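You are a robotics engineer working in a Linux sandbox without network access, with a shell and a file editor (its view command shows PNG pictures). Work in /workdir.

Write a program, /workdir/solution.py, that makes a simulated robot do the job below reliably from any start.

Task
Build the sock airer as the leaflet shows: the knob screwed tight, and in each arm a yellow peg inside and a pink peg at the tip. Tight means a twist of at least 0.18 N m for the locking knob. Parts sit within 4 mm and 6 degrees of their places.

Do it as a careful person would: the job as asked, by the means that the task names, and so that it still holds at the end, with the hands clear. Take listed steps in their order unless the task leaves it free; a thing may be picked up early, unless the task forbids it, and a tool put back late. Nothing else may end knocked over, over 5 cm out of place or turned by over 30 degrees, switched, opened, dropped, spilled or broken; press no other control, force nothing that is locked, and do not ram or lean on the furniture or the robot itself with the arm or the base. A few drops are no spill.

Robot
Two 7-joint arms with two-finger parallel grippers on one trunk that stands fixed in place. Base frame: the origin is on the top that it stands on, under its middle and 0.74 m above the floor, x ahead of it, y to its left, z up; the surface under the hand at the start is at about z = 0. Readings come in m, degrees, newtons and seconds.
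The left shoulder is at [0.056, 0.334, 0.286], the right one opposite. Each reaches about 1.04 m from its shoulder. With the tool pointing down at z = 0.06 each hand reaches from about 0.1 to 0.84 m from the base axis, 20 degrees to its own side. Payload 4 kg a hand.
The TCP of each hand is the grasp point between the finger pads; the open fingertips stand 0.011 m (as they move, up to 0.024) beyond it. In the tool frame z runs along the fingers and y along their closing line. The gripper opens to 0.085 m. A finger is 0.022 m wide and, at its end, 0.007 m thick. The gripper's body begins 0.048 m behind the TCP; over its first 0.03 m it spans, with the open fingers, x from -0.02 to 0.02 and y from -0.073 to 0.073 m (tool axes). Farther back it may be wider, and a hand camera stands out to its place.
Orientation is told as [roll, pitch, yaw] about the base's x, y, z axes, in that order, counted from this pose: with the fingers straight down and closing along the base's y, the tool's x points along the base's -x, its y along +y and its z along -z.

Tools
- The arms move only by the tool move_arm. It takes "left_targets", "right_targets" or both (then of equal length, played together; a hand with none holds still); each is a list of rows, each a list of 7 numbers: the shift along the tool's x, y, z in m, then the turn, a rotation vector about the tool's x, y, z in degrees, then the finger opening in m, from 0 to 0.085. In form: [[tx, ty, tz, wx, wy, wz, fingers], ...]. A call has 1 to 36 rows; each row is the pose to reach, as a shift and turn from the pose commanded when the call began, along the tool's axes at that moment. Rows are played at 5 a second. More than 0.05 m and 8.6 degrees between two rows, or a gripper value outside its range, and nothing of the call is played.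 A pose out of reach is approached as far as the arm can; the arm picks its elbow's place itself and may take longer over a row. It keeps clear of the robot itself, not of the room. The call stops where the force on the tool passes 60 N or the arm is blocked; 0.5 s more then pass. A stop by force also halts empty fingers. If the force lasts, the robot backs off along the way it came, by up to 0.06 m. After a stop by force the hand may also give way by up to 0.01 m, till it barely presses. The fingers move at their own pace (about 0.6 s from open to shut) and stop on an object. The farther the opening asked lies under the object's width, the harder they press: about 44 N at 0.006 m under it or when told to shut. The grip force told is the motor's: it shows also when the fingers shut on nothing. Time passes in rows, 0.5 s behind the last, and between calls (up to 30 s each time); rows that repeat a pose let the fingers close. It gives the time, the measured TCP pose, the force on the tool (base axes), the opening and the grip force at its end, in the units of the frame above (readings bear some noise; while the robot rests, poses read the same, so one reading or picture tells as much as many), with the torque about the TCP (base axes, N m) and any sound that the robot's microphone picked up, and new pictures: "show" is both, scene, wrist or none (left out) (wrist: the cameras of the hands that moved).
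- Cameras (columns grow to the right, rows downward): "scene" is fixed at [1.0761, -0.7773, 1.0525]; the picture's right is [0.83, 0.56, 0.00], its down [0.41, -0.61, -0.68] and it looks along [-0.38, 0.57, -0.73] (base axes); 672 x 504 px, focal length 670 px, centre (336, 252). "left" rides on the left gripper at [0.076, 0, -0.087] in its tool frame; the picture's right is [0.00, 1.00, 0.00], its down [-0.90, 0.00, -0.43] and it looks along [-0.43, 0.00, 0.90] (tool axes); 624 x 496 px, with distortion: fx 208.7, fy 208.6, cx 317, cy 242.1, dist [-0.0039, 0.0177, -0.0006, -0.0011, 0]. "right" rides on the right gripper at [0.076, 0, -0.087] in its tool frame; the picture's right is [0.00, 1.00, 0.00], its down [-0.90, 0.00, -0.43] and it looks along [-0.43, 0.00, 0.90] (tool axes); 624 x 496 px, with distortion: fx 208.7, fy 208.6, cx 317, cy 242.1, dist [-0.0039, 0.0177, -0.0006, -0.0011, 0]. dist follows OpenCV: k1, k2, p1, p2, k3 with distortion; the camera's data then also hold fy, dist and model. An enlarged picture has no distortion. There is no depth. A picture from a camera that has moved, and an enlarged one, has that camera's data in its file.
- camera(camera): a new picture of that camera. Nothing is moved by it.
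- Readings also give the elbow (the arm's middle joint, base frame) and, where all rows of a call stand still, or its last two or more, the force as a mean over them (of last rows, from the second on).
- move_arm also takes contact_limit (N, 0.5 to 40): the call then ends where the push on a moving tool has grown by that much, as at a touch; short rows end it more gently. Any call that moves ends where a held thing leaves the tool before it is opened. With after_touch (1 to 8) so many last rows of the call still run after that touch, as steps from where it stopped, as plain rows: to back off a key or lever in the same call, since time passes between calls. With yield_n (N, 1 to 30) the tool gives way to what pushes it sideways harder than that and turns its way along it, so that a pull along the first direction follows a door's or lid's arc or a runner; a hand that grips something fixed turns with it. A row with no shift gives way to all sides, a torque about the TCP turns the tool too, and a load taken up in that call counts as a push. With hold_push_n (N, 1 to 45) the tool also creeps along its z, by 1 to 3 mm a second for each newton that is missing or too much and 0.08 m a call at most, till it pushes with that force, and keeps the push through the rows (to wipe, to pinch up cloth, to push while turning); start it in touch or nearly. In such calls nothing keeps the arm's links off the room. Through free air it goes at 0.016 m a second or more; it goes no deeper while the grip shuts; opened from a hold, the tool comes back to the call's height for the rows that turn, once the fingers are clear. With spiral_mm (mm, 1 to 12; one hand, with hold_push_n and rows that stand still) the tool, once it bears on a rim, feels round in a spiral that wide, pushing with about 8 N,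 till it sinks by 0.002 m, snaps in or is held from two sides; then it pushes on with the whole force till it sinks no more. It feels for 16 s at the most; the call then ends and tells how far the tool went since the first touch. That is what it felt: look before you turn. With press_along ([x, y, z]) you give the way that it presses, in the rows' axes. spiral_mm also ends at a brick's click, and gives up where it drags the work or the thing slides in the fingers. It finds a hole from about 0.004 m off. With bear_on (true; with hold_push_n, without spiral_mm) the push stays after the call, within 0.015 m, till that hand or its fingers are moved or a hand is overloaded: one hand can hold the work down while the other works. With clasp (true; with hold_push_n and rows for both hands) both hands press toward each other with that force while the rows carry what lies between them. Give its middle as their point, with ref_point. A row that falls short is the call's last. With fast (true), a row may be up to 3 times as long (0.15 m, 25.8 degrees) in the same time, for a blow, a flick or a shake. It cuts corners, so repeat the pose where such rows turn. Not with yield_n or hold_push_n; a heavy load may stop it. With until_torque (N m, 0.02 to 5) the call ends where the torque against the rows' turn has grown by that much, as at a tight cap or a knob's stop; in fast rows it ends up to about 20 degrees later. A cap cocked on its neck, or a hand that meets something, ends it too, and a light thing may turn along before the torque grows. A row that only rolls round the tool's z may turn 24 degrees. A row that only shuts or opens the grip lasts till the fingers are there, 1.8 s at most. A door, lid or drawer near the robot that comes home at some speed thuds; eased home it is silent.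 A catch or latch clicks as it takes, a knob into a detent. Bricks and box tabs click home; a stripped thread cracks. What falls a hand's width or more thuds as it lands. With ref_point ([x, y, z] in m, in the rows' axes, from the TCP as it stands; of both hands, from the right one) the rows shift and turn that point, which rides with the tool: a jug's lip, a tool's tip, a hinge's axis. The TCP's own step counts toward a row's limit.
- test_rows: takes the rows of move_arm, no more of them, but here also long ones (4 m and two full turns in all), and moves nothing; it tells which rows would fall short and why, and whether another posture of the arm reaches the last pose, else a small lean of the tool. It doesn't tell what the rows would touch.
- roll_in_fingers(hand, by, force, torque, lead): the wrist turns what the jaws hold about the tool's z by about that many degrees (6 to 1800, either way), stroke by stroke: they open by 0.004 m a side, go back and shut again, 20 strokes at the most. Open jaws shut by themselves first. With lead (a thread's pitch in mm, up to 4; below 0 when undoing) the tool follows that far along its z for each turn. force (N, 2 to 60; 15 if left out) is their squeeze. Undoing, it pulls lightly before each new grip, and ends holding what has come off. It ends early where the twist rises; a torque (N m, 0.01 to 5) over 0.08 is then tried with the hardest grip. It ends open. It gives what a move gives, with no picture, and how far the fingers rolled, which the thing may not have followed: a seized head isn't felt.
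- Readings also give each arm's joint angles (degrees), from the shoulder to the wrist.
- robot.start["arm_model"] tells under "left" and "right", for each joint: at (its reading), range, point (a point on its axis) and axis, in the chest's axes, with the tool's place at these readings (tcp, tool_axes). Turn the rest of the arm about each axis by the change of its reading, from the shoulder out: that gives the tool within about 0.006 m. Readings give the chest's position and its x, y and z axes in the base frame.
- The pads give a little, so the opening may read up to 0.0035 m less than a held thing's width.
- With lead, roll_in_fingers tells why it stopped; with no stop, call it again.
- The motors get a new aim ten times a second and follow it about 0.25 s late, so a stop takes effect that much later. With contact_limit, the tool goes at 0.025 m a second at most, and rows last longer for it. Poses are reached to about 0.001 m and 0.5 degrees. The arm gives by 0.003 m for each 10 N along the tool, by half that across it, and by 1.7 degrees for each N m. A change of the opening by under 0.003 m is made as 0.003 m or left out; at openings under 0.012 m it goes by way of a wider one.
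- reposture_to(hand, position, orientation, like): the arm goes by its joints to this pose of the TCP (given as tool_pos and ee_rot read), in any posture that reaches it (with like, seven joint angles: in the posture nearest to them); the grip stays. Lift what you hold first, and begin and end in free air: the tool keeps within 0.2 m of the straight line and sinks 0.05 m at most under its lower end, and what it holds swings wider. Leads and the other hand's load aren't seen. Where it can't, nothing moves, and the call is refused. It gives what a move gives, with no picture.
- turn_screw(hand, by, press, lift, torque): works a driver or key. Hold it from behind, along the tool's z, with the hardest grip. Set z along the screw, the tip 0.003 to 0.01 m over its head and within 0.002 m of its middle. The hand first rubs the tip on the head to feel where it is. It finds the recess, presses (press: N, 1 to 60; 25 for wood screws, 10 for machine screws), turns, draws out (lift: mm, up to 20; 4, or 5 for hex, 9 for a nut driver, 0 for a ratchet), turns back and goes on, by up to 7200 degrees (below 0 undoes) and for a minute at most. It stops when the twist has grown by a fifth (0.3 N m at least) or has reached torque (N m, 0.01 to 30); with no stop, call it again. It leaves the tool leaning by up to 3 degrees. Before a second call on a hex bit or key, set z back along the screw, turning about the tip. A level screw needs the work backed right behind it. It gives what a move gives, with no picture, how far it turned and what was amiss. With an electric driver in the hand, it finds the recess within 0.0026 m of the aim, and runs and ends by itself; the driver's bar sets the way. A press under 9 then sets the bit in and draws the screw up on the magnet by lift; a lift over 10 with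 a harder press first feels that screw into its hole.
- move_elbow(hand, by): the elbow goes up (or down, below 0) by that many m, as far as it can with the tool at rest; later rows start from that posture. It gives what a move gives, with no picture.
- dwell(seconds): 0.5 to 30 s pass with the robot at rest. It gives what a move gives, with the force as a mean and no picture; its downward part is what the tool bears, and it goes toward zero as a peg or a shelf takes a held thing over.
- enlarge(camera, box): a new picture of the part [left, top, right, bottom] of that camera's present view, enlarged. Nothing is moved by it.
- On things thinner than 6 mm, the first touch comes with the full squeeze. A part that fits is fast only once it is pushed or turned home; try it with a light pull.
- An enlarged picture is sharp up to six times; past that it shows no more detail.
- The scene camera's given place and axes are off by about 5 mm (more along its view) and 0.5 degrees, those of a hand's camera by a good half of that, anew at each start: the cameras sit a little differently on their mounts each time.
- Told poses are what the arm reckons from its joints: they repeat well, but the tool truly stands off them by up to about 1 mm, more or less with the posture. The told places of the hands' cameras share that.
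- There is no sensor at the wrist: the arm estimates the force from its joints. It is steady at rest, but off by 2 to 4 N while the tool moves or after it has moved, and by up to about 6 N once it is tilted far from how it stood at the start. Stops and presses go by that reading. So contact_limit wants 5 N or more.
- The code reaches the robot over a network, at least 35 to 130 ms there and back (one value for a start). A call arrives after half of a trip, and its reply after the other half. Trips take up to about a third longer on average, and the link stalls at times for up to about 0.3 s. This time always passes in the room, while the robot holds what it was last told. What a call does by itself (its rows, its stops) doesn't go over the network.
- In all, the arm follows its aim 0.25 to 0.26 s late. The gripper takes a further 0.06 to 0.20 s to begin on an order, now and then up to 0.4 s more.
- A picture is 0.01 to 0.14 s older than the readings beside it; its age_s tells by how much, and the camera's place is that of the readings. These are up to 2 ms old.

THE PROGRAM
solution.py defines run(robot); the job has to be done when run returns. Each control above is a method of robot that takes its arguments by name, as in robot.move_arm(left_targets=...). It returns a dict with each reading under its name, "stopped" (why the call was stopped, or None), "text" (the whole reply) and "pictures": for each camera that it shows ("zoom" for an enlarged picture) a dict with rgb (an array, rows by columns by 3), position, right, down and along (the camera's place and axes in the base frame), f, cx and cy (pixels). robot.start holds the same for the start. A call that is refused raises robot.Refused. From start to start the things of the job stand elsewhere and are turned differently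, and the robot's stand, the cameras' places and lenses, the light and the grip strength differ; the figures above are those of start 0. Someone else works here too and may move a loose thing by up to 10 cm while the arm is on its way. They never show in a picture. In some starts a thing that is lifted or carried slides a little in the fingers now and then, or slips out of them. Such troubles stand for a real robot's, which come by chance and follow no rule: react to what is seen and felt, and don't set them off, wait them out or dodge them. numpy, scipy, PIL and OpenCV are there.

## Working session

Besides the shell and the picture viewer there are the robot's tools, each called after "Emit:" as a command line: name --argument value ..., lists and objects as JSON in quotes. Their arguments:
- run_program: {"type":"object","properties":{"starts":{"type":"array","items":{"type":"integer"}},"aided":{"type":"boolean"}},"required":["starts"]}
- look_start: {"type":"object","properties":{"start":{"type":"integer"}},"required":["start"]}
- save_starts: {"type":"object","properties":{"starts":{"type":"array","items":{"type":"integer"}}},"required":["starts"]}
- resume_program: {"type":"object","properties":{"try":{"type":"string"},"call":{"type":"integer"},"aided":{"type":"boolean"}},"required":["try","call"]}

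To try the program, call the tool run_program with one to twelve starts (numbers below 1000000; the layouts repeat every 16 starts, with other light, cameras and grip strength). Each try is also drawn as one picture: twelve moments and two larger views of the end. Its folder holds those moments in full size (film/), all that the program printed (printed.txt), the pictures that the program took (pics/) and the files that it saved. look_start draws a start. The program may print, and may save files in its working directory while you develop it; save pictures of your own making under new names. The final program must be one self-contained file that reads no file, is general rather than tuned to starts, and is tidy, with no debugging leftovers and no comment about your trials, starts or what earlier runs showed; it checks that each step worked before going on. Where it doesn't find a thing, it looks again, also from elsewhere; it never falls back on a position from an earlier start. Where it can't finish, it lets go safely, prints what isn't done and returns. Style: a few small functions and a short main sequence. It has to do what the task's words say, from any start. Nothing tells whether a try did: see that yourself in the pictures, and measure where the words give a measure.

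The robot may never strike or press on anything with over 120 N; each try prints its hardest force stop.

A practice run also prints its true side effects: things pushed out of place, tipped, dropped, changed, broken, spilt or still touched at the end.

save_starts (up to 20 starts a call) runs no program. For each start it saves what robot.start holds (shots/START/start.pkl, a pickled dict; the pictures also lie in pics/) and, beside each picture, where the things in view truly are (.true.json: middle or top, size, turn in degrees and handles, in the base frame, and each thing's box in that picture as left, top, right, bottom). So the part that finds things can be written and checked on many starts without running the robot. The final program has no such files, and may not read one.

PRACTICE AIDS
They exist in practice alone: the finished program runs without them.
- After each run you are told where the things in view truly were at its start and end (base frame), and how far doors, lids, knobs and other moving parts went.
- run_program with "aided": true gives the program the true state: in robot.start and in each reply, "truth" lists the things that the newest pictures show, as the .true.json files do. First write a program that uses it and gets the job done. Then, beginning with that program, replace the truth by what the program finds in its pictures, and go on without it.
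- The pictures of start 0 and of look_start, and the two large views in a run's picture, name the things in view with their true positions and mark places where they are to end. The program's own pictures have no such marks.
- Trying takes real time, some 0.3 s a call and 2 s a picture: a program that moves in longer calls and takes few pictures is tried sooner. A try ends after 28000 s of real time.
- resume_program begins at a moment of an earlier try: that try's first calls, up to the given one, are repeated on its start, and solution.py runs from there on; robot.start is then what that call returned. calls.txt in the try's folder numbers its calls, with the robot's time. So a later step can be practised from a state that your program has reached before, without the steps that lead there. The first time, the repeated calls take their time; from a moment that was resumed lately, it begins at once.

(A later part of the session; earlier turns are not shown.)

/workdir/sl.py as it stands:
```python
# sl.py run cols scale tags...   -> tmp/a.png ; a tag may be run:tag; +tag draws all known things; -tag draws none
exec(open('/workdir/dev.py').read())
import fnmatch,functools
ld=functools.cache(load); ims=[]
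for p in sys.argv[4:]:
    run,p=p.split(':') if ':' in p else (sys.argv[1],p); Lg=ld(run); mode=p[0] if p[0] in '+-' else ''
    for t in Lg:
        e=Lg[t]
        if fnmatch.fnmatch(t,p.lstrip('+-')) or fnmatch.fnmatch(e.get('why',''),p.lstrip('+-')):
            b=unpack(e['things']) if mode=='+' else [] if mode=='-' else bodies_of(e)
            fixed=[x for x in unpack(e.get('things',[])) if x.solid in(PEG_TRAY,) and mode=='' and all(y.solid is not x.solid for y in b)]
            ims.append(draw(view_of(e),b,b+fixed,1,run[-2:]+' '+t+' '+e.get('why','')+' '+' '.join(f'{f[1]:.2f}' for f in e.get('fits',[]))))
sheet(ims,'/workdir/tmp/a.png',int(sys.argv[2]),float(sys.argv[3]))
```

```bash
cd /workdir && grep -v "   c[0-9]" runs/016_start51/trace.txt | cut -c1-190 | sed -n '100,260p'
```

```text
 222.7/ 225 >> survey  arm
 245.2/ 253  fit v62 find_fixture<find_fixtures LEAFLET p=[289.2 -14.3   0.1] yaw=5.2 tilt=0.0 score=0.67 seen=6659 d=[-4.8 -2.3  0.1 -0.   0.  -0.8] 0.2s
 245.2/ 253  fit v62 find_fixture<find_fixtures STAND p=[544.  -60.6   0.1] yaw=-0.3 tilt=0.0 score=0.84 seen=4791 d=[ 2.  -0.6  0.1  0.  -0.  -0.3] 0.6s
 245.2/ 254  fit v62 find_fixture<find_fixtures PEG_TRAY p=[530.2 243.3  -0.1] yaw=0.2 tilt=0.0 score=0.64 seen=16783 d=[ 0.2 -0.7 -0.1 -0.  -0.   0.2] 0.7s
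 245.2/ 255  fit v62 find_fixture<find_fixtures ARM_TRAY p=[ 513.6 -319.3   -0.1] yaw=2.3 tilt=0.0 score=0.62 seen=15167 d=[-0.4  0.7 -0.1 -0.   0.   2.3] 0.7s
 245.2/ 255 >> explore    
 256.6/ 268  fit v69 explore<survey ARM_TRAY p=[ 511.7 -316.9    0.4] yaw=2.5 tilt=0.1 score=0.49 seen=2873 d=[-4.   2.5  0.4 -0.1  0.   0.3] 0.2s
 256.6/ 271  idn v70 explore<survey arm p=[ 585.  -371.8   26.4] yaw=93.2 tilt=2.4 score=0.66 seen=266  2.1s
 256.6/ 276  idn v71 explore<survey arm p=[ 538.7 -370.    38.4] yaw=92.5 tilt=179.2 score=0.76 seen=281  2.0s
 256.6/ 280  idn v72 explore<survey arm p=[ 601.  -197.    10.5] yaw=118.0 tilt=113.8 score=0.41 seen=91  1.7s
 256.6/ 284  idn v73 explore<survey arm p=[ 538.8 -369.2   38.4] yaw=92.6 tilt=179.4 score=0.73 seen=145  1.8s
 256.6/ 284 >> explore    
 268.7/ 290  fit v75 explore<survey PEG_TRAY p=[529.7 244.2  -0.6] yaw=0.3 tilt=0.1 score=0.59 seen=2483 d=[ 0.3  0.  -0.6  0.1 -0.1  0. ] 0.1s
 268.7/ 291  idn v76 explore<survey locking knob p=[444.8 293.8   3.9] yaw=138.2 tilt=0.2 score=0.78 seen=278  0.8s
 268.7/ 293  idn v77 explore<survey yellow peg p=[524.7 266.4  38. ] yaw=90.3 tilt=0.3 score=0.61 seen=73  0.2s
 268.7/ 294  idn v78 explore<survey yellow peg p=[569.7 222.6  38. ] yaw=90.4 tilt=0.3 score=0.78 seen=74  0.2s
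 268.7/ 295  idn v79 explore<survey yellow peg p=[568.7 311.1  38. ] yaw=89.9 tilt=0.1 score=0.50 seen=80  0.2s
 268.7/ 296  idn v80 explore<survey yellow peg p=[614.4 266.7  38. ] yaw=89.7 tilt=0.7 score=0.85 seen=81  0.2s
 268.7/ 297  idn v81 explore<survey yellow peg p=[614.7 178.9  38. ] yaw=90.7 tilt=0.5 score=0.93 seen=82  0.2s
 268.7/ 298  idn v82 explore<survey yellow peg p=[530.3  95.1  32.5] yaw=21.0 tilt=0.6 score=0.78 seen=126  0.7s
 268.7/ 300  idn v83 explore<survey pink peg p=[524.8 222.4  38. ] yaw=90.3 tilt=0.1 score=0.84 seen=72  0.2s
 268.7/ 301  idn v84 explore<survey pink peg p=[569.6 266.5  38. ] yaw=90.2 tilt=0.2 score=0.85 seen=75  0.2s
 268.7/ 301  idn v85 explore<survey pink peg p=[524.5 310.1  38. ] yaw=90.2 tilt=0.2 score=0.89 seen=78  0.2s
 268.7/ 302  idn v86 explore<survey pink peg p=[614.5 222.8  38. ] yaw=90.2 tilt=0.2 score=0.70 seen=80  0.2s
 268.7/ 303  idn v87 explore<survey pink peg p=[614.1 310.5  38. ] yaw=90.1 tilt=0.2 score=0.79 seen=87  0.2s
 268.7/ 305  idn v88 explore<survey pink peg p=[578.  100.2  32.6] yaw=91.6 tilt=0.2 score=0.65 seen=109  0.7s
 268.7/ 306  fit v89 measure_held<deliver ARM p=[ 380.4 -515.4  336.4] yaw=-30.2 tilt=0.3 score=0.89 seen=276 d=[ 0.1  0.5 -0.2 -0.1  0.   0.1] 0.1s
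 268.7/ 306 >> insert  right  
 280.9/ 314  fit v90 measure_held<insert ARM p=[541.2 -56.6 198.9] yaw=-41.9 tilt=0.1 score=0.82 seen=280 d=[ 0.4 -0.4 -0.3  0.1 -0.1 -0.1] 0.1s
 280.9/ 314  fit v91 measure_seat<insert blueHUB p=[543.5 -60.5 104.8] yaw=-161.1 tilt=0.3 score=0.51 seen=92 d=[-0.7  0.1  0.2 -0.2  0.2  0.7] 0.2s
 280.9/ 314 !! Looking again: the airer is not where it was.
 280.9/ 314 >> take_stock 
 280.9/ 314 >> survey  arm
 301.0/ 340  fit v92 find_fixture<find_fixtures LEAFLET p=[289.8 -12.1   0.1] yaw=5.8 tilt=0.0 score=0.64 seen=6622 d=[-4.2 -0.1  0.1 -0.   0.  -0.2] 0.2s
 301.0/ 340  fit v92 find_fixture<find_fixtures STAND p=[544.1 -61.1   0.2] yaw=-0.1 tilt=0.0 score=0.83 seen=4762 d=[ 2.1 -1.1  0.2 -0.  -0.  -0.1] 0.6s
 301.0/ 341  fit v92 find_fixture<find_fixtures PEG_TRAY p=[530.2 243.   -0.1] yaw=0.3 tilt=0.0 score=0.63 seen=16855 d=[ 0.2 -1.  -0.1 -0.  -0.  -1.7] 0.7s
 301.0/ 342  fit v92 find_fixture<find_fixtures ARM_TRAY p=[ 514.  -318.8    0. ] yaw=2.4 tilt=0.0 score=0.63 seen=15152 d=[ 0.   1.2  0.  -0.   0.   0.4] 0.7s
 301.0/ 342 >> explore    
 315.9/ 358  fit v99 explore<survey ARM_TRAY p=[ 505.8 -318.9   -0.3] yaw=2.6 tilt=0.1 score=0.53 seen=2426 d=[-5.9 -2.  -0.3  0.1 -0.1  0.1] 0.1s
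 315.9/ 361  idn v100 explore<survey arm p=[ 539.2 -372.9   26.5] yaw=96.2 tilt=2.3 score=0.76 seen=379  2.3s
 315.9/ 366  idn v101 explore<survey arm p=[ 498.4 -267.2   23.6] yaw=-177.5 tilt=118.0 score=0.66 seen=285  2.0s
 315.9/ 370  idn v102 explore<survey arm p=[ 582.7 -368.8   27.8] yaw=93.2 tilt=0.2 score=0.92 seen=363  2.5s
 315.9/ 370 >> explore    
 336.1/ 385  fit v104 explore<survey PEG_TRAY p=[529.8 244.8  -0.7] yaw=0.2 tilt=0.1 score=0.58 seen=2785 d=[ 0.1  0.6 -0.7 -0.1 -0.  -0.1] 0.1s
 336.1/ 387  idn v105 explore<survey locking knob p=[444.9 294.8   4.3] yaw=63.4 tilt=0.2 score=0.80 seen=279  0.9s
 336.1/ 389  idn v106 explore<survey yellow peg p=[524.7 266.7  37.9] yaw=90.5 tilt=0.1 score=0.87 seen=75  0.2s
 336.1/ 390  idn v107 explore<survey yellow peg p=[569.7 223.2  38. ] yaw=91.2 tilt=0.3 score=0.83 seen=73  0.2s
 336.1/ 391  idn v108 explore<survey yellow peg p=[569.4 310.8  37.9] yaw=90.4 tilt=0.3 score=0.82 seen=82  0.2s
 336.1/ 392  idn v109 explore<survey yellow peg p=[614.3 267.3  37.9] yaw=90.9 tilt=0.3 score=0.89 seen=79  0.2s
 336.1/ 392  idn v110 explore<survey yellow peg p=[614.6 179.8  38. ] yaw=91.1 tilt=0.2 score=0.94 seen=63  0.1s
 336.1/ 394  idn v111 explore<survey yellow peg p=[530.3  95.3  32.7] yaw=20.3 tilt=0.3 score=0.86 seen=143  0.6s
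 336.1/ 395  idn v112 explore<survey pink peg p=[525.  222.9  38. ] yaw=90.2 tilt=0.1 score=0.63 seen=72  0.2s
 336.1/ 396  idn v113 explore<survey pink peg p=[569.5 267.1  38. ] yaw=90.3 tilt=0.2 score=0.73 seen=76  0.2s
 336.1/ 397  idn v114 explore<survey pink peg p=[524.6 310.7  38. ] yaw=90.4 tilt=0.1 score=0.67 seen=81  0.2s
 336.1/ 398  idn v115 explore<survey pink peg p=[614.  224.5  38. ] yaw=92.0 tilt=0.2 score=0.58 seen=75  0.2s
 336.1/ 399  idn v116 explore<survey pink peg p=[614.1 311.1  38. ] yaw=90.4 tilt=0.1 score=0.75 seen=86  0.2s
 336.1/ 400  idn v117 explore<survey pink peg p=[578.  100.9  32.8] yaw=92.7 tilt=0.5 score=0.80 seen=118  0.6s
 336.1/ 400 >> put_down  right
 356.6/ 416 >> survey  arm
 380.3/ 432  fit v118 find_fixture<find_fixtures LEAFLET p=[289.  -13.6   0.1] yaw=5.2 tilt=0.0 score=0.70 seen=6677 d=[-5.  -1.6  0.1 -0.   0.  -0.8] 0.2s
 380.3/ 433  fit v118 find_fixture<find_fixtures STAND p=[543.8 -60.7   0.1] yaw=-0.1 tilt=0.0 score=0.88 seen=4769 d=[ 1.8 -0.7  0.1  0.  -0.  -0.1] 0.6s
 380.3/ 434  fit v118 find_fixture<find_fixtures PEG_TRAY p=[530.1 243.4  -0.1] yaw=0.2 tilt=0.0 score=0.66 seen=16775 d=[ 0.1 -0.6 -0.1 -0.  -0.   0.2] 0.8s
 380.3/ 435  fit v118 find_fixture<find_fixtures ARM_TRAY p=[ 513.7 -319.2   -0.2] yaw=2.2 tilt=0.1 score=0.64 seen=14980 d=[-0.3  0.8 -0.2 -0.1 -0.   2.2] 0.7s
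 380.3/ 435 >> explore    
 385.7/ 439  fit v125 explore<survey ARM_TRAY p=[ 514.3 -319.5   -0.7] yaw=2.2 tilt=0.0 score=0.62 seen=2090 d=[ 8.5 -0.6 -0.7  0.  -0.  -0.4] 0.1s
 385.7/ 442  idn v126 explore<survey arm p=[ 585.  -370.2   28.8] yaw=92.2 tilt=1.0 score=0.98 seen=367  2.4s
 385.7/ 446  idn v127 explore<survey arm p=[ 638.4 -333.1   32.9] yaw=-92.6 tilt=12.6 score=0.91 seen=496  2.8s
 385.7/ 451  idn v128 explore<survey arm p=[ 538.8 -372.1   29.3] yaw=92.3 tilt=2.9 score=0.98 seen=342  2.7s
 385.7/ 455  idn v129 explore<survey arm p=[ 523.9 -264.3   14.7] yaw=2.3 tilt=94.5 score=0.47 seen=288  2.2s
 385.7/ 458  idn v130 explore<survey arm p=[ 539.6 -380.5   38.6] yaw=92.2 tilt=175.1 score=0.45 seen=255  2.0s
 385.7/ 462  idn v131 explore<survey arm p=[ 537.7 -343.1   18.5] yaw=2.1 tilt=83.7 score=0.93 seen=81  2.2s
 385.7/ 462 >> explore    
 407.4/ 468  fit v133 explore<survey PEG_TRAY p=[529.7 244.4  -0.5] yaw=0.2 tilt=0.1 score=0.61 seen=2483 d=[-0.1 -0.5 -0.5  0.1 -0.1  0. ] 0.2s
 407.4/ 470  idn v134 explore<survey locking knob p=[444.8 293.9   3.8] yaw=0.8 tilt=0.1 score=0.76 seen=279  0.9s
 407.4/ 471  idn v135 explore<survey yellow peg p=[524.7 266.4  38. ] yaw=90.4 tilt=0.3 score=0.64 seen=73  0.2s
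 407.4/ 472  idn v136 explore<survey yellow peg p=[569.7 222.7  38. ] yaw=90.4 tilt=0.3 score=0.80 seen=74  0.2s
 407.4/ 472  idn v137 explore<survey yellow peg p=[568.7 311.1  38. ] yaw=89.7 tilt=0.9 score=0.61 seen=79  0.2s
 407.4/ 473  idn v138 explore<survey yellow peg p=[614.3 266.7  38. ] yaw=89.7 tilt=0.7 score=0.87 seen=80  0.2s
 407.4/ 474  idn v139 explore<survey yellow peg p=[614.6 178.9  38. ] yaw=90.6 tilt=0.4 score=0.93 seen=81  0.2s
 407.4/ 475  idn v140 explore<survey yellow peg p=[530.3  95.4  32.8] yaw=21.5 tilt=0.7 score=0.77 seen=126  0.5s
 407.4/ 476  idn v141 explore<survey pink peg p=[524.8 222.5  38. ] yaw=90.1 tilt=0.1 score=0.84 seen=72  0.2s
 407.4/ 477  idn v142 explore<survey pink peg p=[569.5 266.5  38. ] yaw=90.3 tilt=0.4 score=0.85 seen=74  0.2s
 407.4/ 478  idn v143 explore<survey pink peg p=[524.4 310.2  38. ] yaw=90.2 tilt=0.1 score=0.88 seen=77  0.2s
 407.4/ 479  idn v144 explore<survey pink peg p=[614.5 222.8  38. ] yaw=90.1 tilt=0.2 score=0.68 seen=80  0.2s
 407.4/ 480  idn v145 explore<survey pink peg p=[614.2 310.5  38. ] yaw=90.1 tilt=0.2 score=0.76 seen=86  0.2s
 407.4/ 481  idn v146 explore<survey pink peg p=[577.9 100.4  33.2] yaw=91.5 tilt=0.4 score=0.65 seen=109  0.6s
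 407.4/ 481 >> pick_up  arm
 407.4/ 481   plan pickup {'cost': 0.67, 'part': array([ 585., -370.,   29.]), 'hand': 'right', 'grasp': ((1, 0, -1), 19), 'opening': 33} 0.1s
 419.4/ 485  idn v147 measure_loose<pick_up arm p=[ 585.  -371.    29.3] yaw=92.2 tilt=0.4 score=0.94 seen=333 d=[ 0.  -0.8  0.5 -0.6 -1.  -0. ] 0.1s
 419.4/ 485   plan pickup {'cost': 0.123, 'part': array([ 585., -371.,   29.]), 'hand': 'right', 'grasp': ((1, 0, -1), 19), 'opening': 33} 0.0s
 429.9/ 493  fit v148 measure_held<deliver ARM p=[ 585.  -370.4  128.7] yaw=92.3 tilt=0.2 score=0.92 seen=280 d=[ 1.1  0.  -0.8  0.3 -0.2  0.1] 0.1s
 429.9/ 493 >> insert  right  
 437.4/ 500  fit v149 measure_held<insert ARM p=[584.1 -95.7 198.8] yaw=-41.8 tilt=0.3 score=0.87 seen=278 d=[ 0.3 -0.3  0.4 -0.   0.  -0. ] 0.1s
 437.4/ 501  fit v150 measure_seat<insert blueHUB p=[544.3 -61.2 105.8] yaw=-161.9 tilt=0.8 score=0.73 seen=416 d=[ 0.1 -0.5  1.2 -0.6  0.5 -0.1] 0.2s
 438.6/ 502 >> enter right 
 444.7/ 507 << enter True
 444.7/ 507 >> push right  
 446.7/ 510 << push 0.00243
 446.7/ 511  fit v151 measure_held<insert ARM p=[561.8 -75.7 131. ] yaw=-42.0 tilt=0.4 score=0.87 seen=242 d=[ 0.2  0.3 -0.6 -0.1  0.1  0.1] 0.1s
 446.7/ 511 >> leave_in_seat  right  
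 450.8/ 514 >> inspect  right arm
 450.8/ 515  fit v152 measure_seat<inspect blueHUB p=[544.8 -61.4 105.5] yaw=-161.9 tilt=0.5 score=0.86 seen=313 d=[ 0.2 -0.5  0.9 -0.2  0.4  0. ] 0.2s
 450.8/ 516  fit v153 inspect<leave_in_seat ARM p=[561.3 -75.7 128.1] yaw=-42.0 tilt=1.8 score=0.85 seen=299 d=[-0.6  0.8 -3.   0.3  1.8 -0.1] 0.1s
 450.8/ 516 << inspect home True
 450.8/ 516 >> pick_up  arm
 450.8/ 516   plan pickup {'cost': 0.146, 'part': array([ 539., -372.,   29.]), 'hand': 'right', 'grasp': ((1, 0, 1), 19), 'opening': 33} 0.1s
 454.7/ 518  idn v154 measure_loose<pick_up arm p=[ 539.2 -371.8   28.7] yaw=92.2 tilt=0.7 score=0.92 seen=333 d=[ 0.4  0.3 -0.7  1.2 -2.4 -0.1] 0.1s
 454.7/ 518   plan pickup {'cost': 0.296, 'part': array([ 539., -372.,   29.]), 'hand': 'right', 'grasp': ((1, 0, 1), 19), 'opening': 33} 0.0s
 466.1/ 527  fit v155 measure_held<deliver ARM p=[ 539.5 -371.9  129. ] yaw=92.2 tilt=0.4 score=0.92 seen=281 d=[-0.5 -0.2 -0.2 -0.4 -0.3  0. ] 0.1s
 466.1/ 527 >> insert  right  
 469.2/ 531  fit v156 measure_held<insert ARM p=[550.4 -66.  198.7] yaw=137.9 tilt=0.6 score=0.69 seen=281 d=[ 0.3 -0.1 -0.1  0.  -0.6 -0.1] 0.1s
 469.2/ 531  fit v156 measure_held<insert ARM p=[550.7 -65.8 198.8] yaw=137.9 tilt=2.6 score=0.71 seen=288 d=[ 0.5  0.   0.   1.4 -2.1 -0.1] 0.2s
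 469.2/ 532  fit v157 measure_seat<insert blueHUB p=[544.8 -61.4 105.1] yaw=-161.3 tilt=0.3 score=0.63 seen=92 d=[-0.2 -0.1  0.5  0.1  0.2  0.6] 0.2s
 470.6/ 533 >> enter right 
 476.7/ 539 << enter True
 476.7/ 539 >> push right  
 480.4/ 545 << push 0.0034799999999999996
 480.4/ 545  fit v158 measure_held<insert ARM p=[527.3 -45.2 130.7] yaw=138.2 tilt=2.2 score=0.74 seen=283 d=[-0.6 -0.3  1.1 -1.8 -0.2 -0.2] 0.1s
 480.4/ 545 >> leave_in_seat  right  
 484.6/ 550 >> inspect  right arm
 484.6/ 550  fit v159 measure_seat<inspect blueHUB p=[543.9 -61.5 105.4] yaw=-161.5 tilt=1.8 score=0.84 seen=235 d=[-1.  -0.   0.8 -1.4  1.1 -0.2] 0.2s
 484.6/ 551  fit v160 inspect<leave_in_seat ARM p=[527.2 -45.  132.3] yaw=138.2 tilt=3.0 score=0.81 seen=326 d=[-0.2  0.8  1.7 -2.8 -1.2 -0.3] 0.1s
 484.6/ 551 << inspect home True
 484.6/ 551 >> pick_up  arm
 484.6/ 551   plan pickup {'cost': 0.406, 'part': array([ 638., -333.,   33.]), 'hand': 'right', 'grasp': ((1, 0, -1), 19), 'opening': 33} 0.1s
 489.5/ 554  idn v161 measure_loose<pick_up arm p=[ 638.8 -333.5   32.5] yaw=-92.6 tilt=12.7 score=0.94 seen=333 d=[ 0.4 -0.4 -0.4  0.1 -0.2 -0.1] 0.1s
 489.5/ 554   plan pickup {'cost': 0.281, 'part': array([ 639., -334.,   33.]), 'hand': 'right', 'grasp': ((1, 0, -1), 19), 'opening': 33} 0.0s
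 499.9/ 563  fit v162 measure_held<deliver ARM p=[ 639.7 -347.4  129.6] yaw=-92.5 tilt=12.3 score=0.84 seen=278 d=[ 0.2 -0.2 -0.4 -0.1 -0.   0.1] 0.1s
 499.9/ 563 >> insert  right  
 503.4/ 567  fit v163 measure_held<insert ARM p=[ 534.8 -113.   199.2] yaw=-101.7 tilt=0.2 score=0.85 seen=278 d=[ 0.1 -0.1 -0.6 -0.2  0.2  0. ] 0.1s
 503.4/ 568  fit v164 measure_seat<insert blueHUB p=[544.6 -60.9 105.5] yaw=-161.9 tilt=0.4 score=0.71 seen=346 d=[ 0.2 -0.1  0.9 -0.3  0.3 -0.4] 0.2s
 504.7/ 569 >> enter right 
 509.2/ 574 << enter True
 509.2/ 574 >> push right  
 511.3/ 578 << push 0.0023399999999999996
 511.3/ 579  fit v165 measure_held<insert ARM p=[540.2 -82.8 131.1] yaw=-101.8 tilt=0.7 score=0.86 seen=264 d=[ 0.1  0.2  0.3  0.2  0.2 -0.1] 0.1s
 511.3/ 579 >> leave_in_seat  right  
 515.6/ 584 >> inspect  right arm
 515.6/ 584  fit v166 measure_seat<inspect blueHUB p=[544.4 -61.  104.8] yaw=-161.6 tilt=0.2 score=0.86 seen=223 d=[-0.4 -0.2  0.2 -0.   0.2  0.3] 0.1s
 515.6/ 585  fit v167 inspect<leave_in_seat ARM p=[540.2 -83.5 132.3] yaw=-101.6 tilt=3.0 score=0.86 seen=314 d=[ 0.3 -0.2  1.3  2.9 -0.5 -0. ] 0.1s
 515.6/ 585 << inspect home True
 515.6/ 585 >> pick_up  arm
 515.6/ 585   plan handover {'cost': 0.0, 'grasp': ((1, 0, 1), 19), 'opening': 39, 'release': 24} 0.1s
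 515.6/ 585   plan pickup {'cost': 6.469, 'part': array([ 538., -343.,   18.]), 'hand': 'right', 'grasp': ((12, 270, 1), 10), 'opening': 24} 0.4s
 519.1/ 591  idn v168 measure_loose<pick_up arm p=[ 541.3 -346.7   17.7] yaw=0.8 tilt=32.4 score=0.60 seen=281 d=[   3.6   -3.7   -0.8 -116.    -1.8    1.3] 2.7s
 519.1/ 592   plan pickup {'cost': 18.601, 'part': array([ 541., -347.,   18.]), 'hand': 'right', 'grasp': ((11, 0, 1), 22), 'opening': 36} 1.0s
 527.4/ 599  idn v169 measure_loose<pick_up arm p=[ 633.6 -341.     5.6] yaw=177.8 tilt=83.9 score=0.47 seen=245 d=[ 92.3   5.7 -12.1  45.4 -68.2 142.1] 2.5s
 527.4/ 599 !! Looking again: the arm is not where it was.
 527.4/ 599 >> take_stock 
 532.2/ 602 >> survey  arm
 553.8/ 618  fit v170 find_fixture<find_fixtures LEAFLET p=[288.7 -13.3   0. ] yaw=5.3 tilt=0.0 score=0.70 seen=6640 d=[-5.3 -1.3  0.  -0.   0.  -0.7] 0.2s
 553.8/ 619  fit v170 find_fixture<find_fixtures STAND p=[543.7 -61.1   0.1] yaw=-0.1 tilt=0.0 score=0.88 seen=4209 d=[ 1.7 -1.1  0.1  0.  -0.  -0.1] 0.5s
 553.8/ 620  fit v170 find_fixture<find_fixtures PEG_TRAY p=[530.1 243.   -0.1] yaw=0.2 tilt=0.0 score=0.66 seen=16376 d=[ 0.1 -1.  -0.1 -0.  -0.   0.2] 0.7s
 553.8/ 620  fit v170 find_fixture<find_fixtures ARM_TRAY p=[ 513.8 -319.2   -0.2] yaw=2.2 tilt=0.1 score=0.68 seen=14614 d=[-0.2  0.8 -0.2 -0.1  0.   0.2] 0.6s
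 553.8/ 620 >> explore    
 559.2/ 624  fit v177 explore<survey ARM_TRAY p=[ 513.8 -319.8   -0.7] yaw=2.2 tilt=0.1 score=0.71 seen=2200 d=[-0.5 -0.3 -0.7  0.1  0.1 -0. ] 0.1s
 559.2/ 628  idn v178 explore<survey arm p=[ 476.  -231.6   11.2] yaw=-178.5 tilt=76.1 score=0.62 seen=197  2.5s
 559.2/ 628 >> explore    
 568.0/ 636  fit v180 explore<survey PEG_TRAY p=[529.4 244.1  -1.1] yaw=0.3 tilt=0.0 score=0.68 seen=2354 d=[-0.3 -0.3 -1.1  0.   0.   0. ] 0.1s
 568.0/ 638  idn v181 explore<survey locking knob p=[444.5 293.4   3.8] yaw=-0.5 tilt=0.0 score=0.78 seen=270  0.8s
 568.0/ 639  idn v182 explore<survey yellow peg p=[524.1 265.9  38. ] yaw=89.6 tilt=0.6 score=0.72 seen=73  0.2s
```

```bash
cd /workdir && cat dev.py; ls runs/016_start51; cat runs/016_start51/*.json 2>/dev/null | head -c 1500
```

```text
# development helpers: load the sources, draw overlays
import glob,pickle,json,time,sys
for f in sorted(glob.glob('/workdir/src/*.py')): exec(compile(open(f).read(),f,'exec'))
np.set_printoptions(precision=2,suppress=True,linewidth=170)
def draw(view,bodies,others=(),sc=1,text=''):
    im=cv2.resize(view.image[:,:,::-1].clip(0,255).astype(np.uint8),None,fx=sc,fy=sc,interpolation=cv2.INTER_CUBIC)
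    for b in bodies:
        i,o=visible_edges(b,view,[x for x in others if x is not b]);e=b.solid.edges
        p=view.project(apply(b.T,e.points[i]-e.along[i]*.3));q=view.project(apply(b.T,e.points[i]+e.along[i]*.3))
        col={'pink':(255,0,0),'yellow':(0,0,0),'blue':(0,255,255)}.get(b.colour,(0,0,255))
        for a,c in zip(p,q): cv2.line(im,tuple(((a+.5)*sc*16-8).astype(int)),tuple(((c+.5)*sc*16-8).astype(int)),col,1,cv2.LINE_AA,4)
    cv2.putText(im,text,(4,14),0,0.5,(0,0,255),1)
    return im
def sheet(ims,out='tmp/a.png',cols=3,sc=1):
    H=max(i.shape[0] for i in ims);W=max(i.shape[1] for i in ims);M=np.zeros((-(-len(ims)//cols)*H,cols*W,3),np.uint8)
    for k,i in enumerate(ims): M[k//cols*H:k//cols*H+i.shape[0],k%cols*W:k%cols*W+i.shape[1]]=i
    cv2.imwrite(out,M if sc==1 else cv2.resize(M,None,fx=sc,fy=sc,interpolation=cv2.INTER_AREA))
def show6(x): return np.round(x*[1e3,1e3,1e3,57.3,57.3,57.3],2)
SOL=dict(STAND=STAND,HEXAGON=HEXAGON,STUD=STUD,HUB=HUB,ARM=ARM,KNOB=KNOB,PEG=PEG,PEG_TRAY=PEG_TRAY,ARM_TRAY=ARM_TRAY,LEAFLET=LEAFLET,COLUMN=COLUMN,UPPER_ARM=UPPER_ARM,FOREARM=FOREARM)
def rundir(run): return glob.glob(f'/workdir/runs/{run}*')[0]
def load(run): return {e['tag']:e for e in pickle.load(open(rundir(run)+'/log.pkl','rb'))}
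def view_of(e):
    p=dict(e['pic'])
    if p['rgb'].ndim<3: p['rgb']=cv2.imdecode(p['rgb'],1)
    return View(p,e['mount'],[Body(gripper(round(min(o,.085)/MM)),T) for T,o in e['hands']])
def unpack(L): return [Body(SOL[n],T,c) for n,T,c in L]
def bodies_of(e): return unpack(e.get('bodies',[]))
calls.txt
film
film.png
log.pkl
pics
printed.txt
room.pkl
solution.py
trace.txt
```

```bash
cd /workdir && grep -v "   c[0-9]" runs/016_start51/trace.txt | cut -c1-170 | sed -n '260,520p' | grep -v "peg\|find_fixture\|knob\|PEG_TRAY"; python3 sl.py 016 3 0.75 v61 v69 v70 v71 v72 v101 v125 v129 v131 v168 v177 v178
```

```text
 568.0/ 649 >> pick_up  arm
 568.0/ 650   plan handover {'cost': 1.6, 'grasp': ((3, 0, 1), 19), 'opening': 39, 'release': 24} 0.1s
 568.0/ 651   plan handover {'cost': 0.8, 'grasp': ((2, 0, 1), 19), 'opening': 39, 'release': 24} 0.5s
 568.0/ 651   plan pickup {'cost': 9.204, 'part': array([ 476., -232.,   11.]), 'hand': 'right', 'grasp': ((4, 0, -1), 10), 'opening': 24} 1.2s
 581.2/ 659  idn v194 measure_loose<pick_up arm p=[ 383.1 -237.6   20.8] yaw=1.7 tilt=60.9 score=0.48 seen=389 d=[ -92.9   -6.1    9.6    6.5 -165.9  -65.4] 2.7s
 581.2/ 659 !! Looking again: the arm is not where it was.
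 581.2/ 659 >> take_stock 
 586.3/ 662 >> survey  arm
 606.3/ 680 >> explore    
 611.8/ 685  fit v202 explore<survey ARM_TRAY p=[ 515.8 -319.4   -0.2] yaw=2.2 tilt=0.0 score=0.67 seen=2158 d=[ 1.9  0.3 -0.2  0.   0.  -0. ] 0.1s
 611.8/ 687  idn v203 explore<survey arm p=[ 288.7 -549.7   14.6] yaw=88.1 tilt=119.1 score=0.45 seen=583  2.1s
 611.8/ 691  idn v204 explore<survey arm p=[ 333.  -430.9   43. ] yaw=-176.1 tilt=89.5 score=0.44 seen=382  2.0s
 611.8/ 695  idn v205 explore<survey arm p=[ 261.1 -440.4   18.6] yaw=-106.1 tilt=38.3 score=0.33 seen=452  2.2s
 611.8/ 699  idn v206 explore<survey arm p=[ 252.4 -451.5   11.9] yaw=-84.8 tilt=136.9 score=0.30 seen=558  2.4s
 611.8/ 703  idn v207 explore<survey arm p=[ 731.8 -297.5   16.1] yaw=89.5 tilt=114.3 score=0.39 seen=516  2.3s
 611.8/ 707  idn v208 explore<survey arm p=[ 400.1 -357.5   43.5] yaw=3.0 tilt=92.2 score=0.51 seen=219  1.9s
 611.8/ 710  idn v209 explore<survey arm p=[ 495.3 -272.8    4.9] yaw=-174.9 tilt=85.6 score=0.38 seen=232  1.9s
 611.8/ 713  idn v210 explore<survey arm p=[ 534. -342.   37.] yaw=2.2 tilt=87.4 score=0.61 seen=378  1.7s
 611.8/ 713 >> explore    
 635.4/ 731 >> pick_up  arm
 635.4/ 731   plan handover {'cost': 1.6, 'grasp': ((3, 0, 1), 19), 'opening': 39, 'release': 24} 0.1s
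 635.4/ 732   plan pickup {'cost': 7.885, 'part': array([ 534., -342.,   37.]), 'hand': 'right', 'grasp': ((5, 0, 1), 10), 'opening': 24} 0.1s
 647.4/ 738  idn v226 measure_loose<pick_up arm p=[ 535.2 -341.5   36.6] yaw=2.6 tilt=83.0 score=0.52 seen=282 d=[ 1.2  0.6 -0.4 -4.3 -3.1  0.2] 2.4s
 647.4/ 738 !! Looking again: the arm is not where it was.
 647.4/ 738 >> take_stock 
 652.0/ 741 >> survey  arm
 672.9/ 759 >> explore    
 678.9/ 764  fit v234 explore<survey ARM_TRAY p=[ 515.5 -319.2   -0.1] yaw=2.3 tilt=0.1 score=0.67 seen=2129 d=[-0.2  0.3 -0.1  0.1  0.1  0.1] 0.1s
 678.9/ 767  idn v235 explore<survey arm p=[ 291.2 -555.    18.3] yaw=89.7 tilt=119.4 score=0.45 seen=454  2.2s
 678.9/ 771  idn v236 explore<survey arm p=[ 236.8 -448.     8.3] yaw=12.4 tilt=88.5 score=0.29 seen=308  2.7s
 678.9/ 776  idn v237 explore<survey arm p=[ 280.9 -553.9   43.3] yaw=96.7 tilt=41.2 score=0.37 seen=481  2.4s
 678.9/ 779  idn v238 explore<survey arm p=[ 390.4 -288.5   43.4] yaw=3.0 tilt=87.7 score=0.40 seen=288  2.0s
 678.9/ 783  idn v239 explore<survey arm p=[ 395.8 -356.1   32.6] yaw=1.5 tilt=97.3 score=0.74 seen=305  2.3s
 678.9/ 783 >> explore    
 696.5/ 800 >> pick_up  arm
 696.5/ 801   plan handover {'cost': 0.8, 'grasp': ((2, 0, 1), 19), 'opening': 39, 'release': 24} 0.5s
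 696.5/ 801   plan handover {'cost': 1.6, 'grasp': ((3, 0, 1), 19), 'opening': 39, 'release': 24} 0.1s
 696.5/ 801   plan pickup {'cost': 9.355, 'part': array([ 396., -356.,   33.]), 'hand': 'right', 'grasp': ((4, 180, -1), 10), 'opening': 24} 0.7s
 708.5/ 807  idn v255 measure_loose<pick_up arm p=[ 391.5 -346.7   22.1] yaw=2.2 tilt=100.0 score=0.53 seen=302 d=[  -4.3    9.5  -10.5 -162.4   -5.7    7.8] 2.5s
 708.5/ 807 !! Looking again: the arm is not where it was.
 708.5/ 807 >> take_stock 
 714.1/ 810 >> survey  arm
 733.6/ 828 >> explore    
 739.5/ 832  fit v263 explore<survey ARM_TRAY p=[ 513.9 -320.    -0.5] yaw=2.2 tilt=0.1 score=0.72 seen=2196 d=[-1.7 -0.8 -0.5  0.   0.  -0.1] 0.1s
 739.5/ 835  idn v264 explore<survey arm p=[ 473.9 -230.9   17.3] yaw=-176.8 tilt=26.7 score=0.41 seen=426  2.7s
 739.5/ 840  idn v265 explore<survey arm p=[ 341.1 -425.8   37.6] yaw=-88.0 tilt=13.0 score=0.47 seen=472  3.0s
 739.5/ 845  idn v266 explore<survey arm p=[ 641.8 -337.3   36. ] yaw=-177.9 tilt=95.3 score=0.52 seen=401  2.4s
 739.5/ 849  idn v267 explore<survey arm p=[ 389.6 -357.6    4.5] yaw=2.8 tilt=84.6 score=0.42 seen=319  2.4s
 739.5/ 853  idn v268 explore<survey arm p=[ 714.8 -464.6   14.2] yaw=-92.7 tilt=58.2 score=0.37 seen=469  2.6s
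 739.5/ 858  idn v269 explore<survey arm p=[ 494.4 -277.6   22.1] yaw=-175.5 tilt=83.5 score=0.57 seen=310  2.5s
 739.5/ 858 >> explore    
 761.6/ 876 >> pick_up  arm
 761.6/ 877   plan handover {'cost': 1.654, 'grasp': ((1, 15, -1), 19), 'opening': 39, 'release': 24} 0.7s
 761.6/ 877   plan pickup {'cost': 7.692, 'part': array([ 494., -278.,   22.]), 'hand': 'right', 'grasp': ((6, 345, -1), 10), 'opening': 24} 1.0s
 774.8/ 885  idn v285 measure_loose<pick_up arm p=[ 487.8 -272.5   14.4] yaw=-177.1 tilt=81.1 score=0.49 seen=235 d=[-6.5  5.1 -7.7  2.7 -5.7 -1.9] 2.4s
 774.8/ 885 !! Looking again: the arm is not where it was.
 774.8/ 885 >> take_stock 
 779.5/ 888 >> survey  arm
 798.1/ 905 >> explore    
 803.9/ 910  fit v293 explore<survey ARM_TRAY p=[ 516.  -319.5   -0.1] yaw=2.2 tilt=0.0 score=0.68 seen=2145 d=[ 2.2  0.5 -0.1  0.   0.  -0. ] 0.1s
 803.9/ 913  idn v294 explore<survey arm p=[ 294.7 -549.1   21.8] yaw=93.9 tilt=119.0 score=0.44 seen=594  2.3s
 803.9/ 917  idn v295 explore<survey arm p=[ 224.2 -428.1    8.6] yaw=1.9 tilt=92.1 score=0.43 seen=370  2.3s
 803.9/ 921  idn v296 explore<survey arm p=[ 255.8 -450.9   15. ] yaw=-105.6 tilt=142.7 score=0.34 seen=481  2.4s
 803.9/ 926  idn v297 explore<survey arm p=[ 254.2 -450.5   11.6] yaw=-86.3 tilt=136.8 score=0.30 seen=499  2.7s
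 803.9/ 931  idn v298 explore<survey arm p=[ 732.8 -296.9   14.5] yaw=90.7 tilt=114.2 score=0.41 seen=508  2.9s
 803.9/ 935  idn v299 explore<survey arm p=[ 371.3 -279.5    9.9] yaw=1.1 tilt=83.8 score=0.37 seen=264  2.6s
 803.9/ 940  idn v300 explore<survey arm p=[ 311.3 -534.    32.7] yaw=167.1 tilt=168.3 score=0.30 seen=487  2.8s
 803.9/ 945  idn v301 explore<survey arm p=[ 402.9 -425.2   44.9] yaw=-1.6 tilt=93.7 score=0.41 seen=391  3.0s
 803.9/ 949  idn v302 explore<survey arm p=[ 378.3 -235.9   19.3] yaw=-87.2 tilt=29.5 score=0.37 seen=309  2.6s
 803.9/ 954  idn v303 explore<survey arm p=[ 397.5 -357.6   36.1] yaw=2.2 tilt=92.2 score=0.57 seen=304  2.5s
 803.9/ 954 >> explore    
 836.6/ 974 >> pick_up  arm
 836.6/ 974   plan handover {'cost': 1.6, 'grasp': ((3, 0, 1), 19), 'opening': 39, 'release': 24} 0.1s
 836.6/ 975   plan handover {'cost': 1.966, 'grasp': ((3, 345, 1), 19), 'opening': 39, 'release': 24} 0.6s
 836.6/ 975   plan handover {'cost': 1.47, 'grasp': ((1, 15, 1), 19), 'opening': 33, 'release': 24} 0.7s
 836.6/ 975   plan pickup {'cost': 6.794, 'part': array([ 397., -358.,   36.]), 'hand': 'right', 'grasp': ((6, 180, -1), 10), 'opening': 24} 1.5s
 851.0/ 984  idn v319 measure_loose<pick_up arm p=[ 405.  -357.1   36.6] yaw=3.0 tilt=92.8 score=0.55 seen=263 d=[ 7.5  0.5  0.6 -0.3 -9.4  0.7] 2.8s
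 851.0/ 984   plan handover {'cost': 1.966, 'grasp': ((3, 345, 1), 19), 'opening': 39, 'release': 24} 0.3s
 851.0/ 984   plan pickup {'cost': 6.772, 'part': array([ 405., -357.,   37.]), 'hand': 'right', 'grasp': ((5, 195, -1), 10), 'opening': 24} 0.4s
 864.1/ 991 !! Looking again: the fingers did not get the part.
 864.1/ 991 >> take_stock 
 866.5/ 993 >> survey  arm
 886.6/1011 >> explore    
 892.9/1015  fit v327 explore<survey ARM_TRAY p=[ 515.4 -319.5   -0.2] yaw=2.3 tilt=0.1 score=0.68 seen=2123 d=[-0.7 -0.1 -0.2  0.1  0.1  0.1] 0.1s
 892.9/1019  idn v328 explore<survey arm p=[ 291.2 -555.5   18.3] yaw=88.2 tilt=119.4 score=0.45 seen=447  2.5s
 892.9/1023  idn v329 explore<survey arm p=[ 245.7 -459.4    9. ] yaw=-82.1 tilt=142.7 score=0.34 seen=465  2.6s
 892.9/1028  idn v330 explore<survey arm p=[ 399.  -355.    39.9] yaw=2.1 tilt=98.3 score=0.71 seen=314  2.5s
 892.9/1028 >> explore    
 906.7/1047 >> pick_up  arm
 906.7/1047   plan handover {'cost': 0.8, 'grasp': ((2, 0, 1), 19), 'opening': 39, 'release': 24} 0.3s
 906.7/1047   plan pickup {'cost': 6.478, 'part': array([ 399., -355.,   40.]), 'hand': 'right', 'grasp': ((4, 180, -1), 10), 'opening': 24} 0.4s
 919.3/1054  idn v346 measure_loose<pick_up arm p=[ 393.9 -344.2   39. ] yaw=0.0 tilt=98.1 score=0.64 seen=298 d=[  -5.1   10.8   -1.  -161.2    0.4   24.8] 2.4s
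 919.3/1054   plan handover {'cost': 0.0, 'grasp': ((1, 0, 1), 19), 'opening': 39, 'release': 24} 0.0s
 919.3/1054   plan pickup {'cost': 10.08, 'part': array([ 394., -344.,   39.]), 'hand': 'right', 'grasp': ((4, 15, 1), 10), 'opening': 24} 0.1s
 924.3/1060  idn v347 measure_loose<pick_up arm p=[ 397.6 -351.4   30.9] yaw=2.7 tilt=98.8 score=0.67 seen=325 d=[  3.7  -7.2  -8.1   0.7 -13.5   2.6] 2.5s
 924.3/1060   plan handover {'cost': 0.8, 'grasp': ((2, 0, 1), 19), 'opening': 39, 'release': 24} 0.3s
 924.3/1060   plan pickup {'cost': 9.4, 'part': array([ 398., -351.,   31.]), 'hand': 'right', 'grasp': ((4, 0, 1), 10), 'opening': 24} 0.4s
 937.3/1068 !! Looking again: the fingers did not get the part.
```

View /workdir/tmp/a.png

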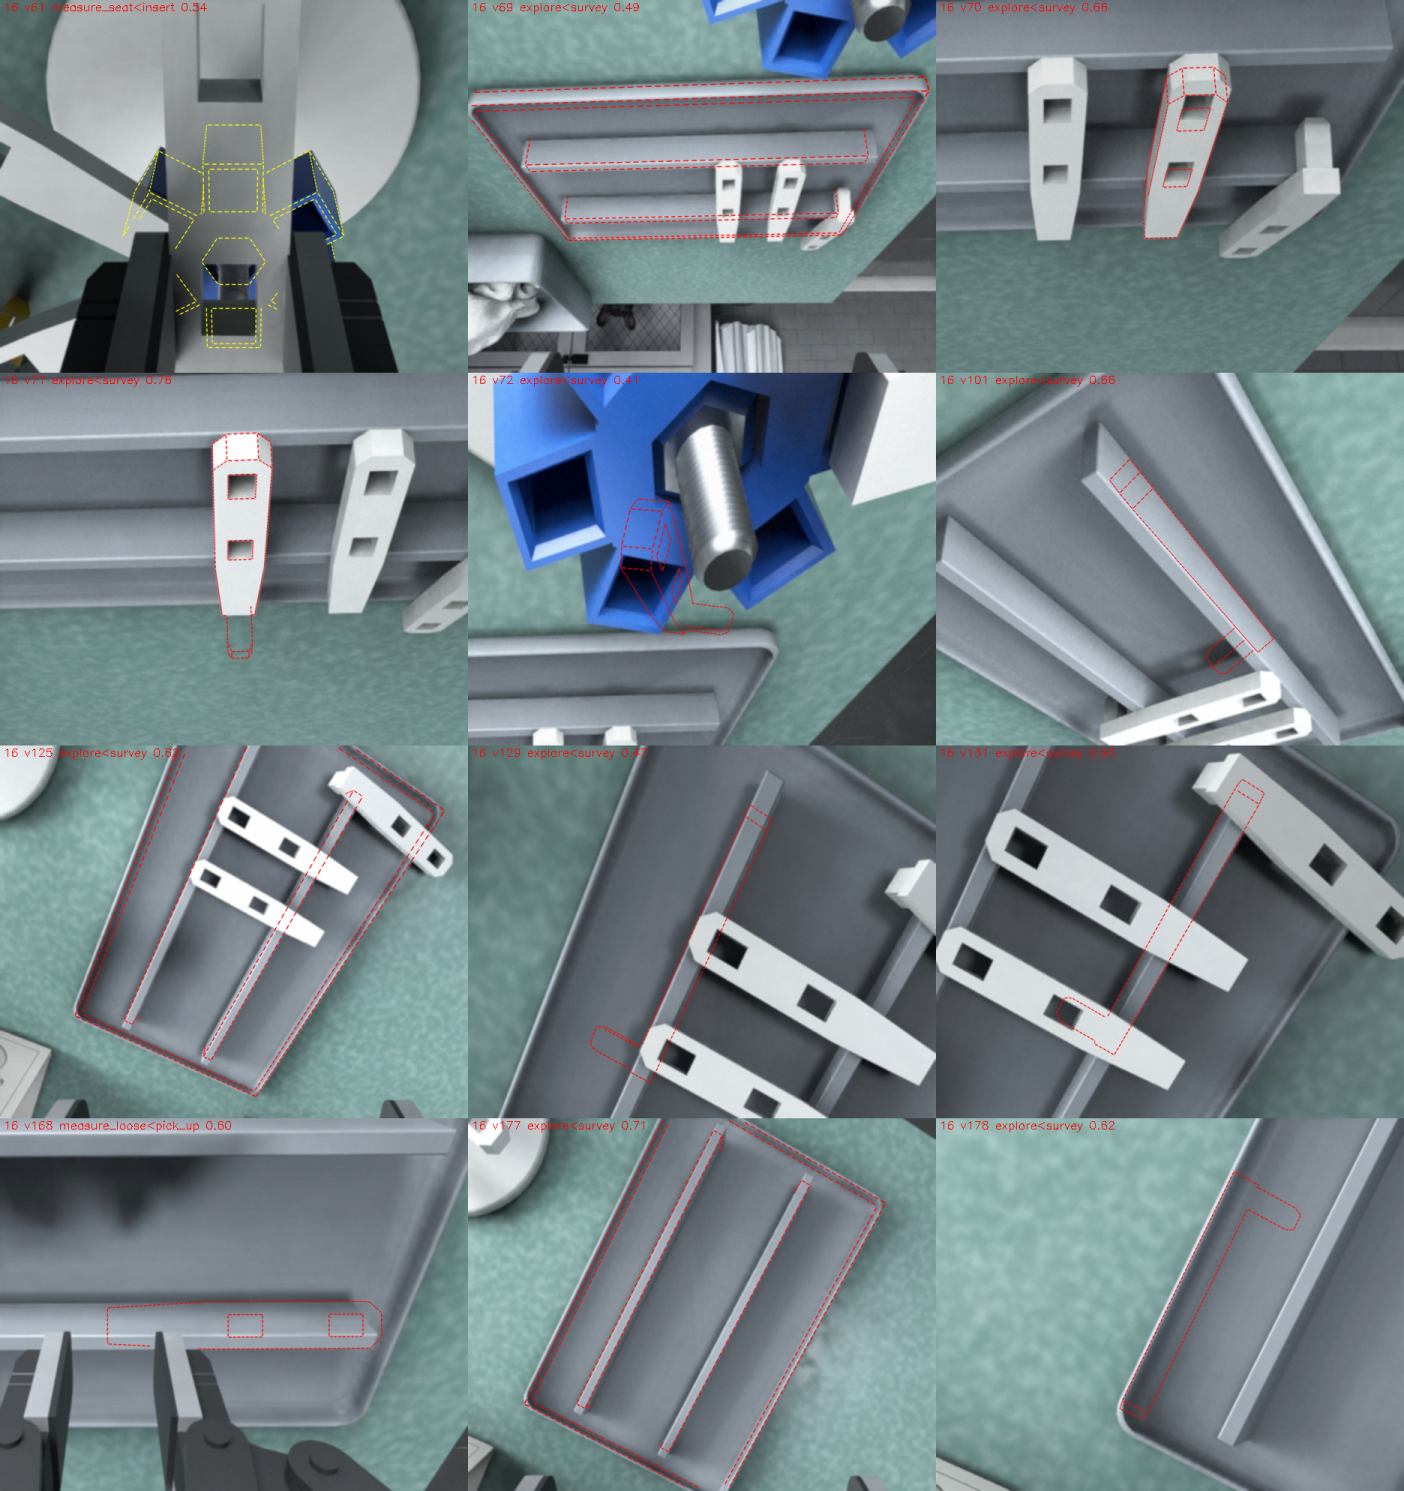

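```bash
cd /workdir && grep -A8 ">> put_down" runs/016_start51/trace.txt | cut -c1-230; cat runs/016_start51/printed.txt | tail -30 | cut -c1-250; python3 sl.py 016 3 0.7 +v118 +v119 +v120 +v121 +v122 +v123 +v124 +v176 +v103
```

```text
 336.1/ 400 >> put_down  right
 344.8/ 404    c246 l 9 travel<park p=[422.8 539.6 361.8] F=[1.2 0.5 1. ] op=85.2 [-32.  15.  -2.  79.   0.  86.  -0.] 
 349.8/ 410    c247 r 22 travel<go p=[450.8 196.1 111.4] F=[-1.6  0.6  0.1] op=18.7 [  54.   57.    3.   50.   -2.   72. -112.] 
 353.6/ 413    c248 r 16 put_down<deliver p=[450.  193.6  48.7] F=[-0.1  0.   1.8] op=18.7 [  54.   61.    3.   54.   -3.   66. -112.] 
 355.4/ 415    c249 r 1 fingers<let_go p=[449.2 192.7  48.5] F=[ 0.2  0.2 -0.3] op=33.1  
 356.6/ 416    c250 r 2 let_go<put_down p=[449.2 192.5 107.9] F=[-1.   0.3 -0.9] op=33.1  
 356.6/ 416 >> survey  arm
 362.3/ 419    c251 r 22 travel<park p=[ 422.  -539.5  359.2] F=[-1.8 -0.3 -1.2] op=33.1 [-16.  14.  19.  81.  -5.  86.   5.] 
 364.9/ 420    c252 l 6 travel<go p=[479.1 330.1 359.4] F=[0.5 0.6 1.3] op=85.2 [-11.  15. -14.  80.   4.  85.  -3.] 
223:airer is not where it was. | 281:airer is not where it was. | 527:arm is not where it was. | 581:arm is not where it was. | 647:arm is not where it was. | 708:arm is not where it was. | 775:arm is not where it was. | 864:fingers did not get part.
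```

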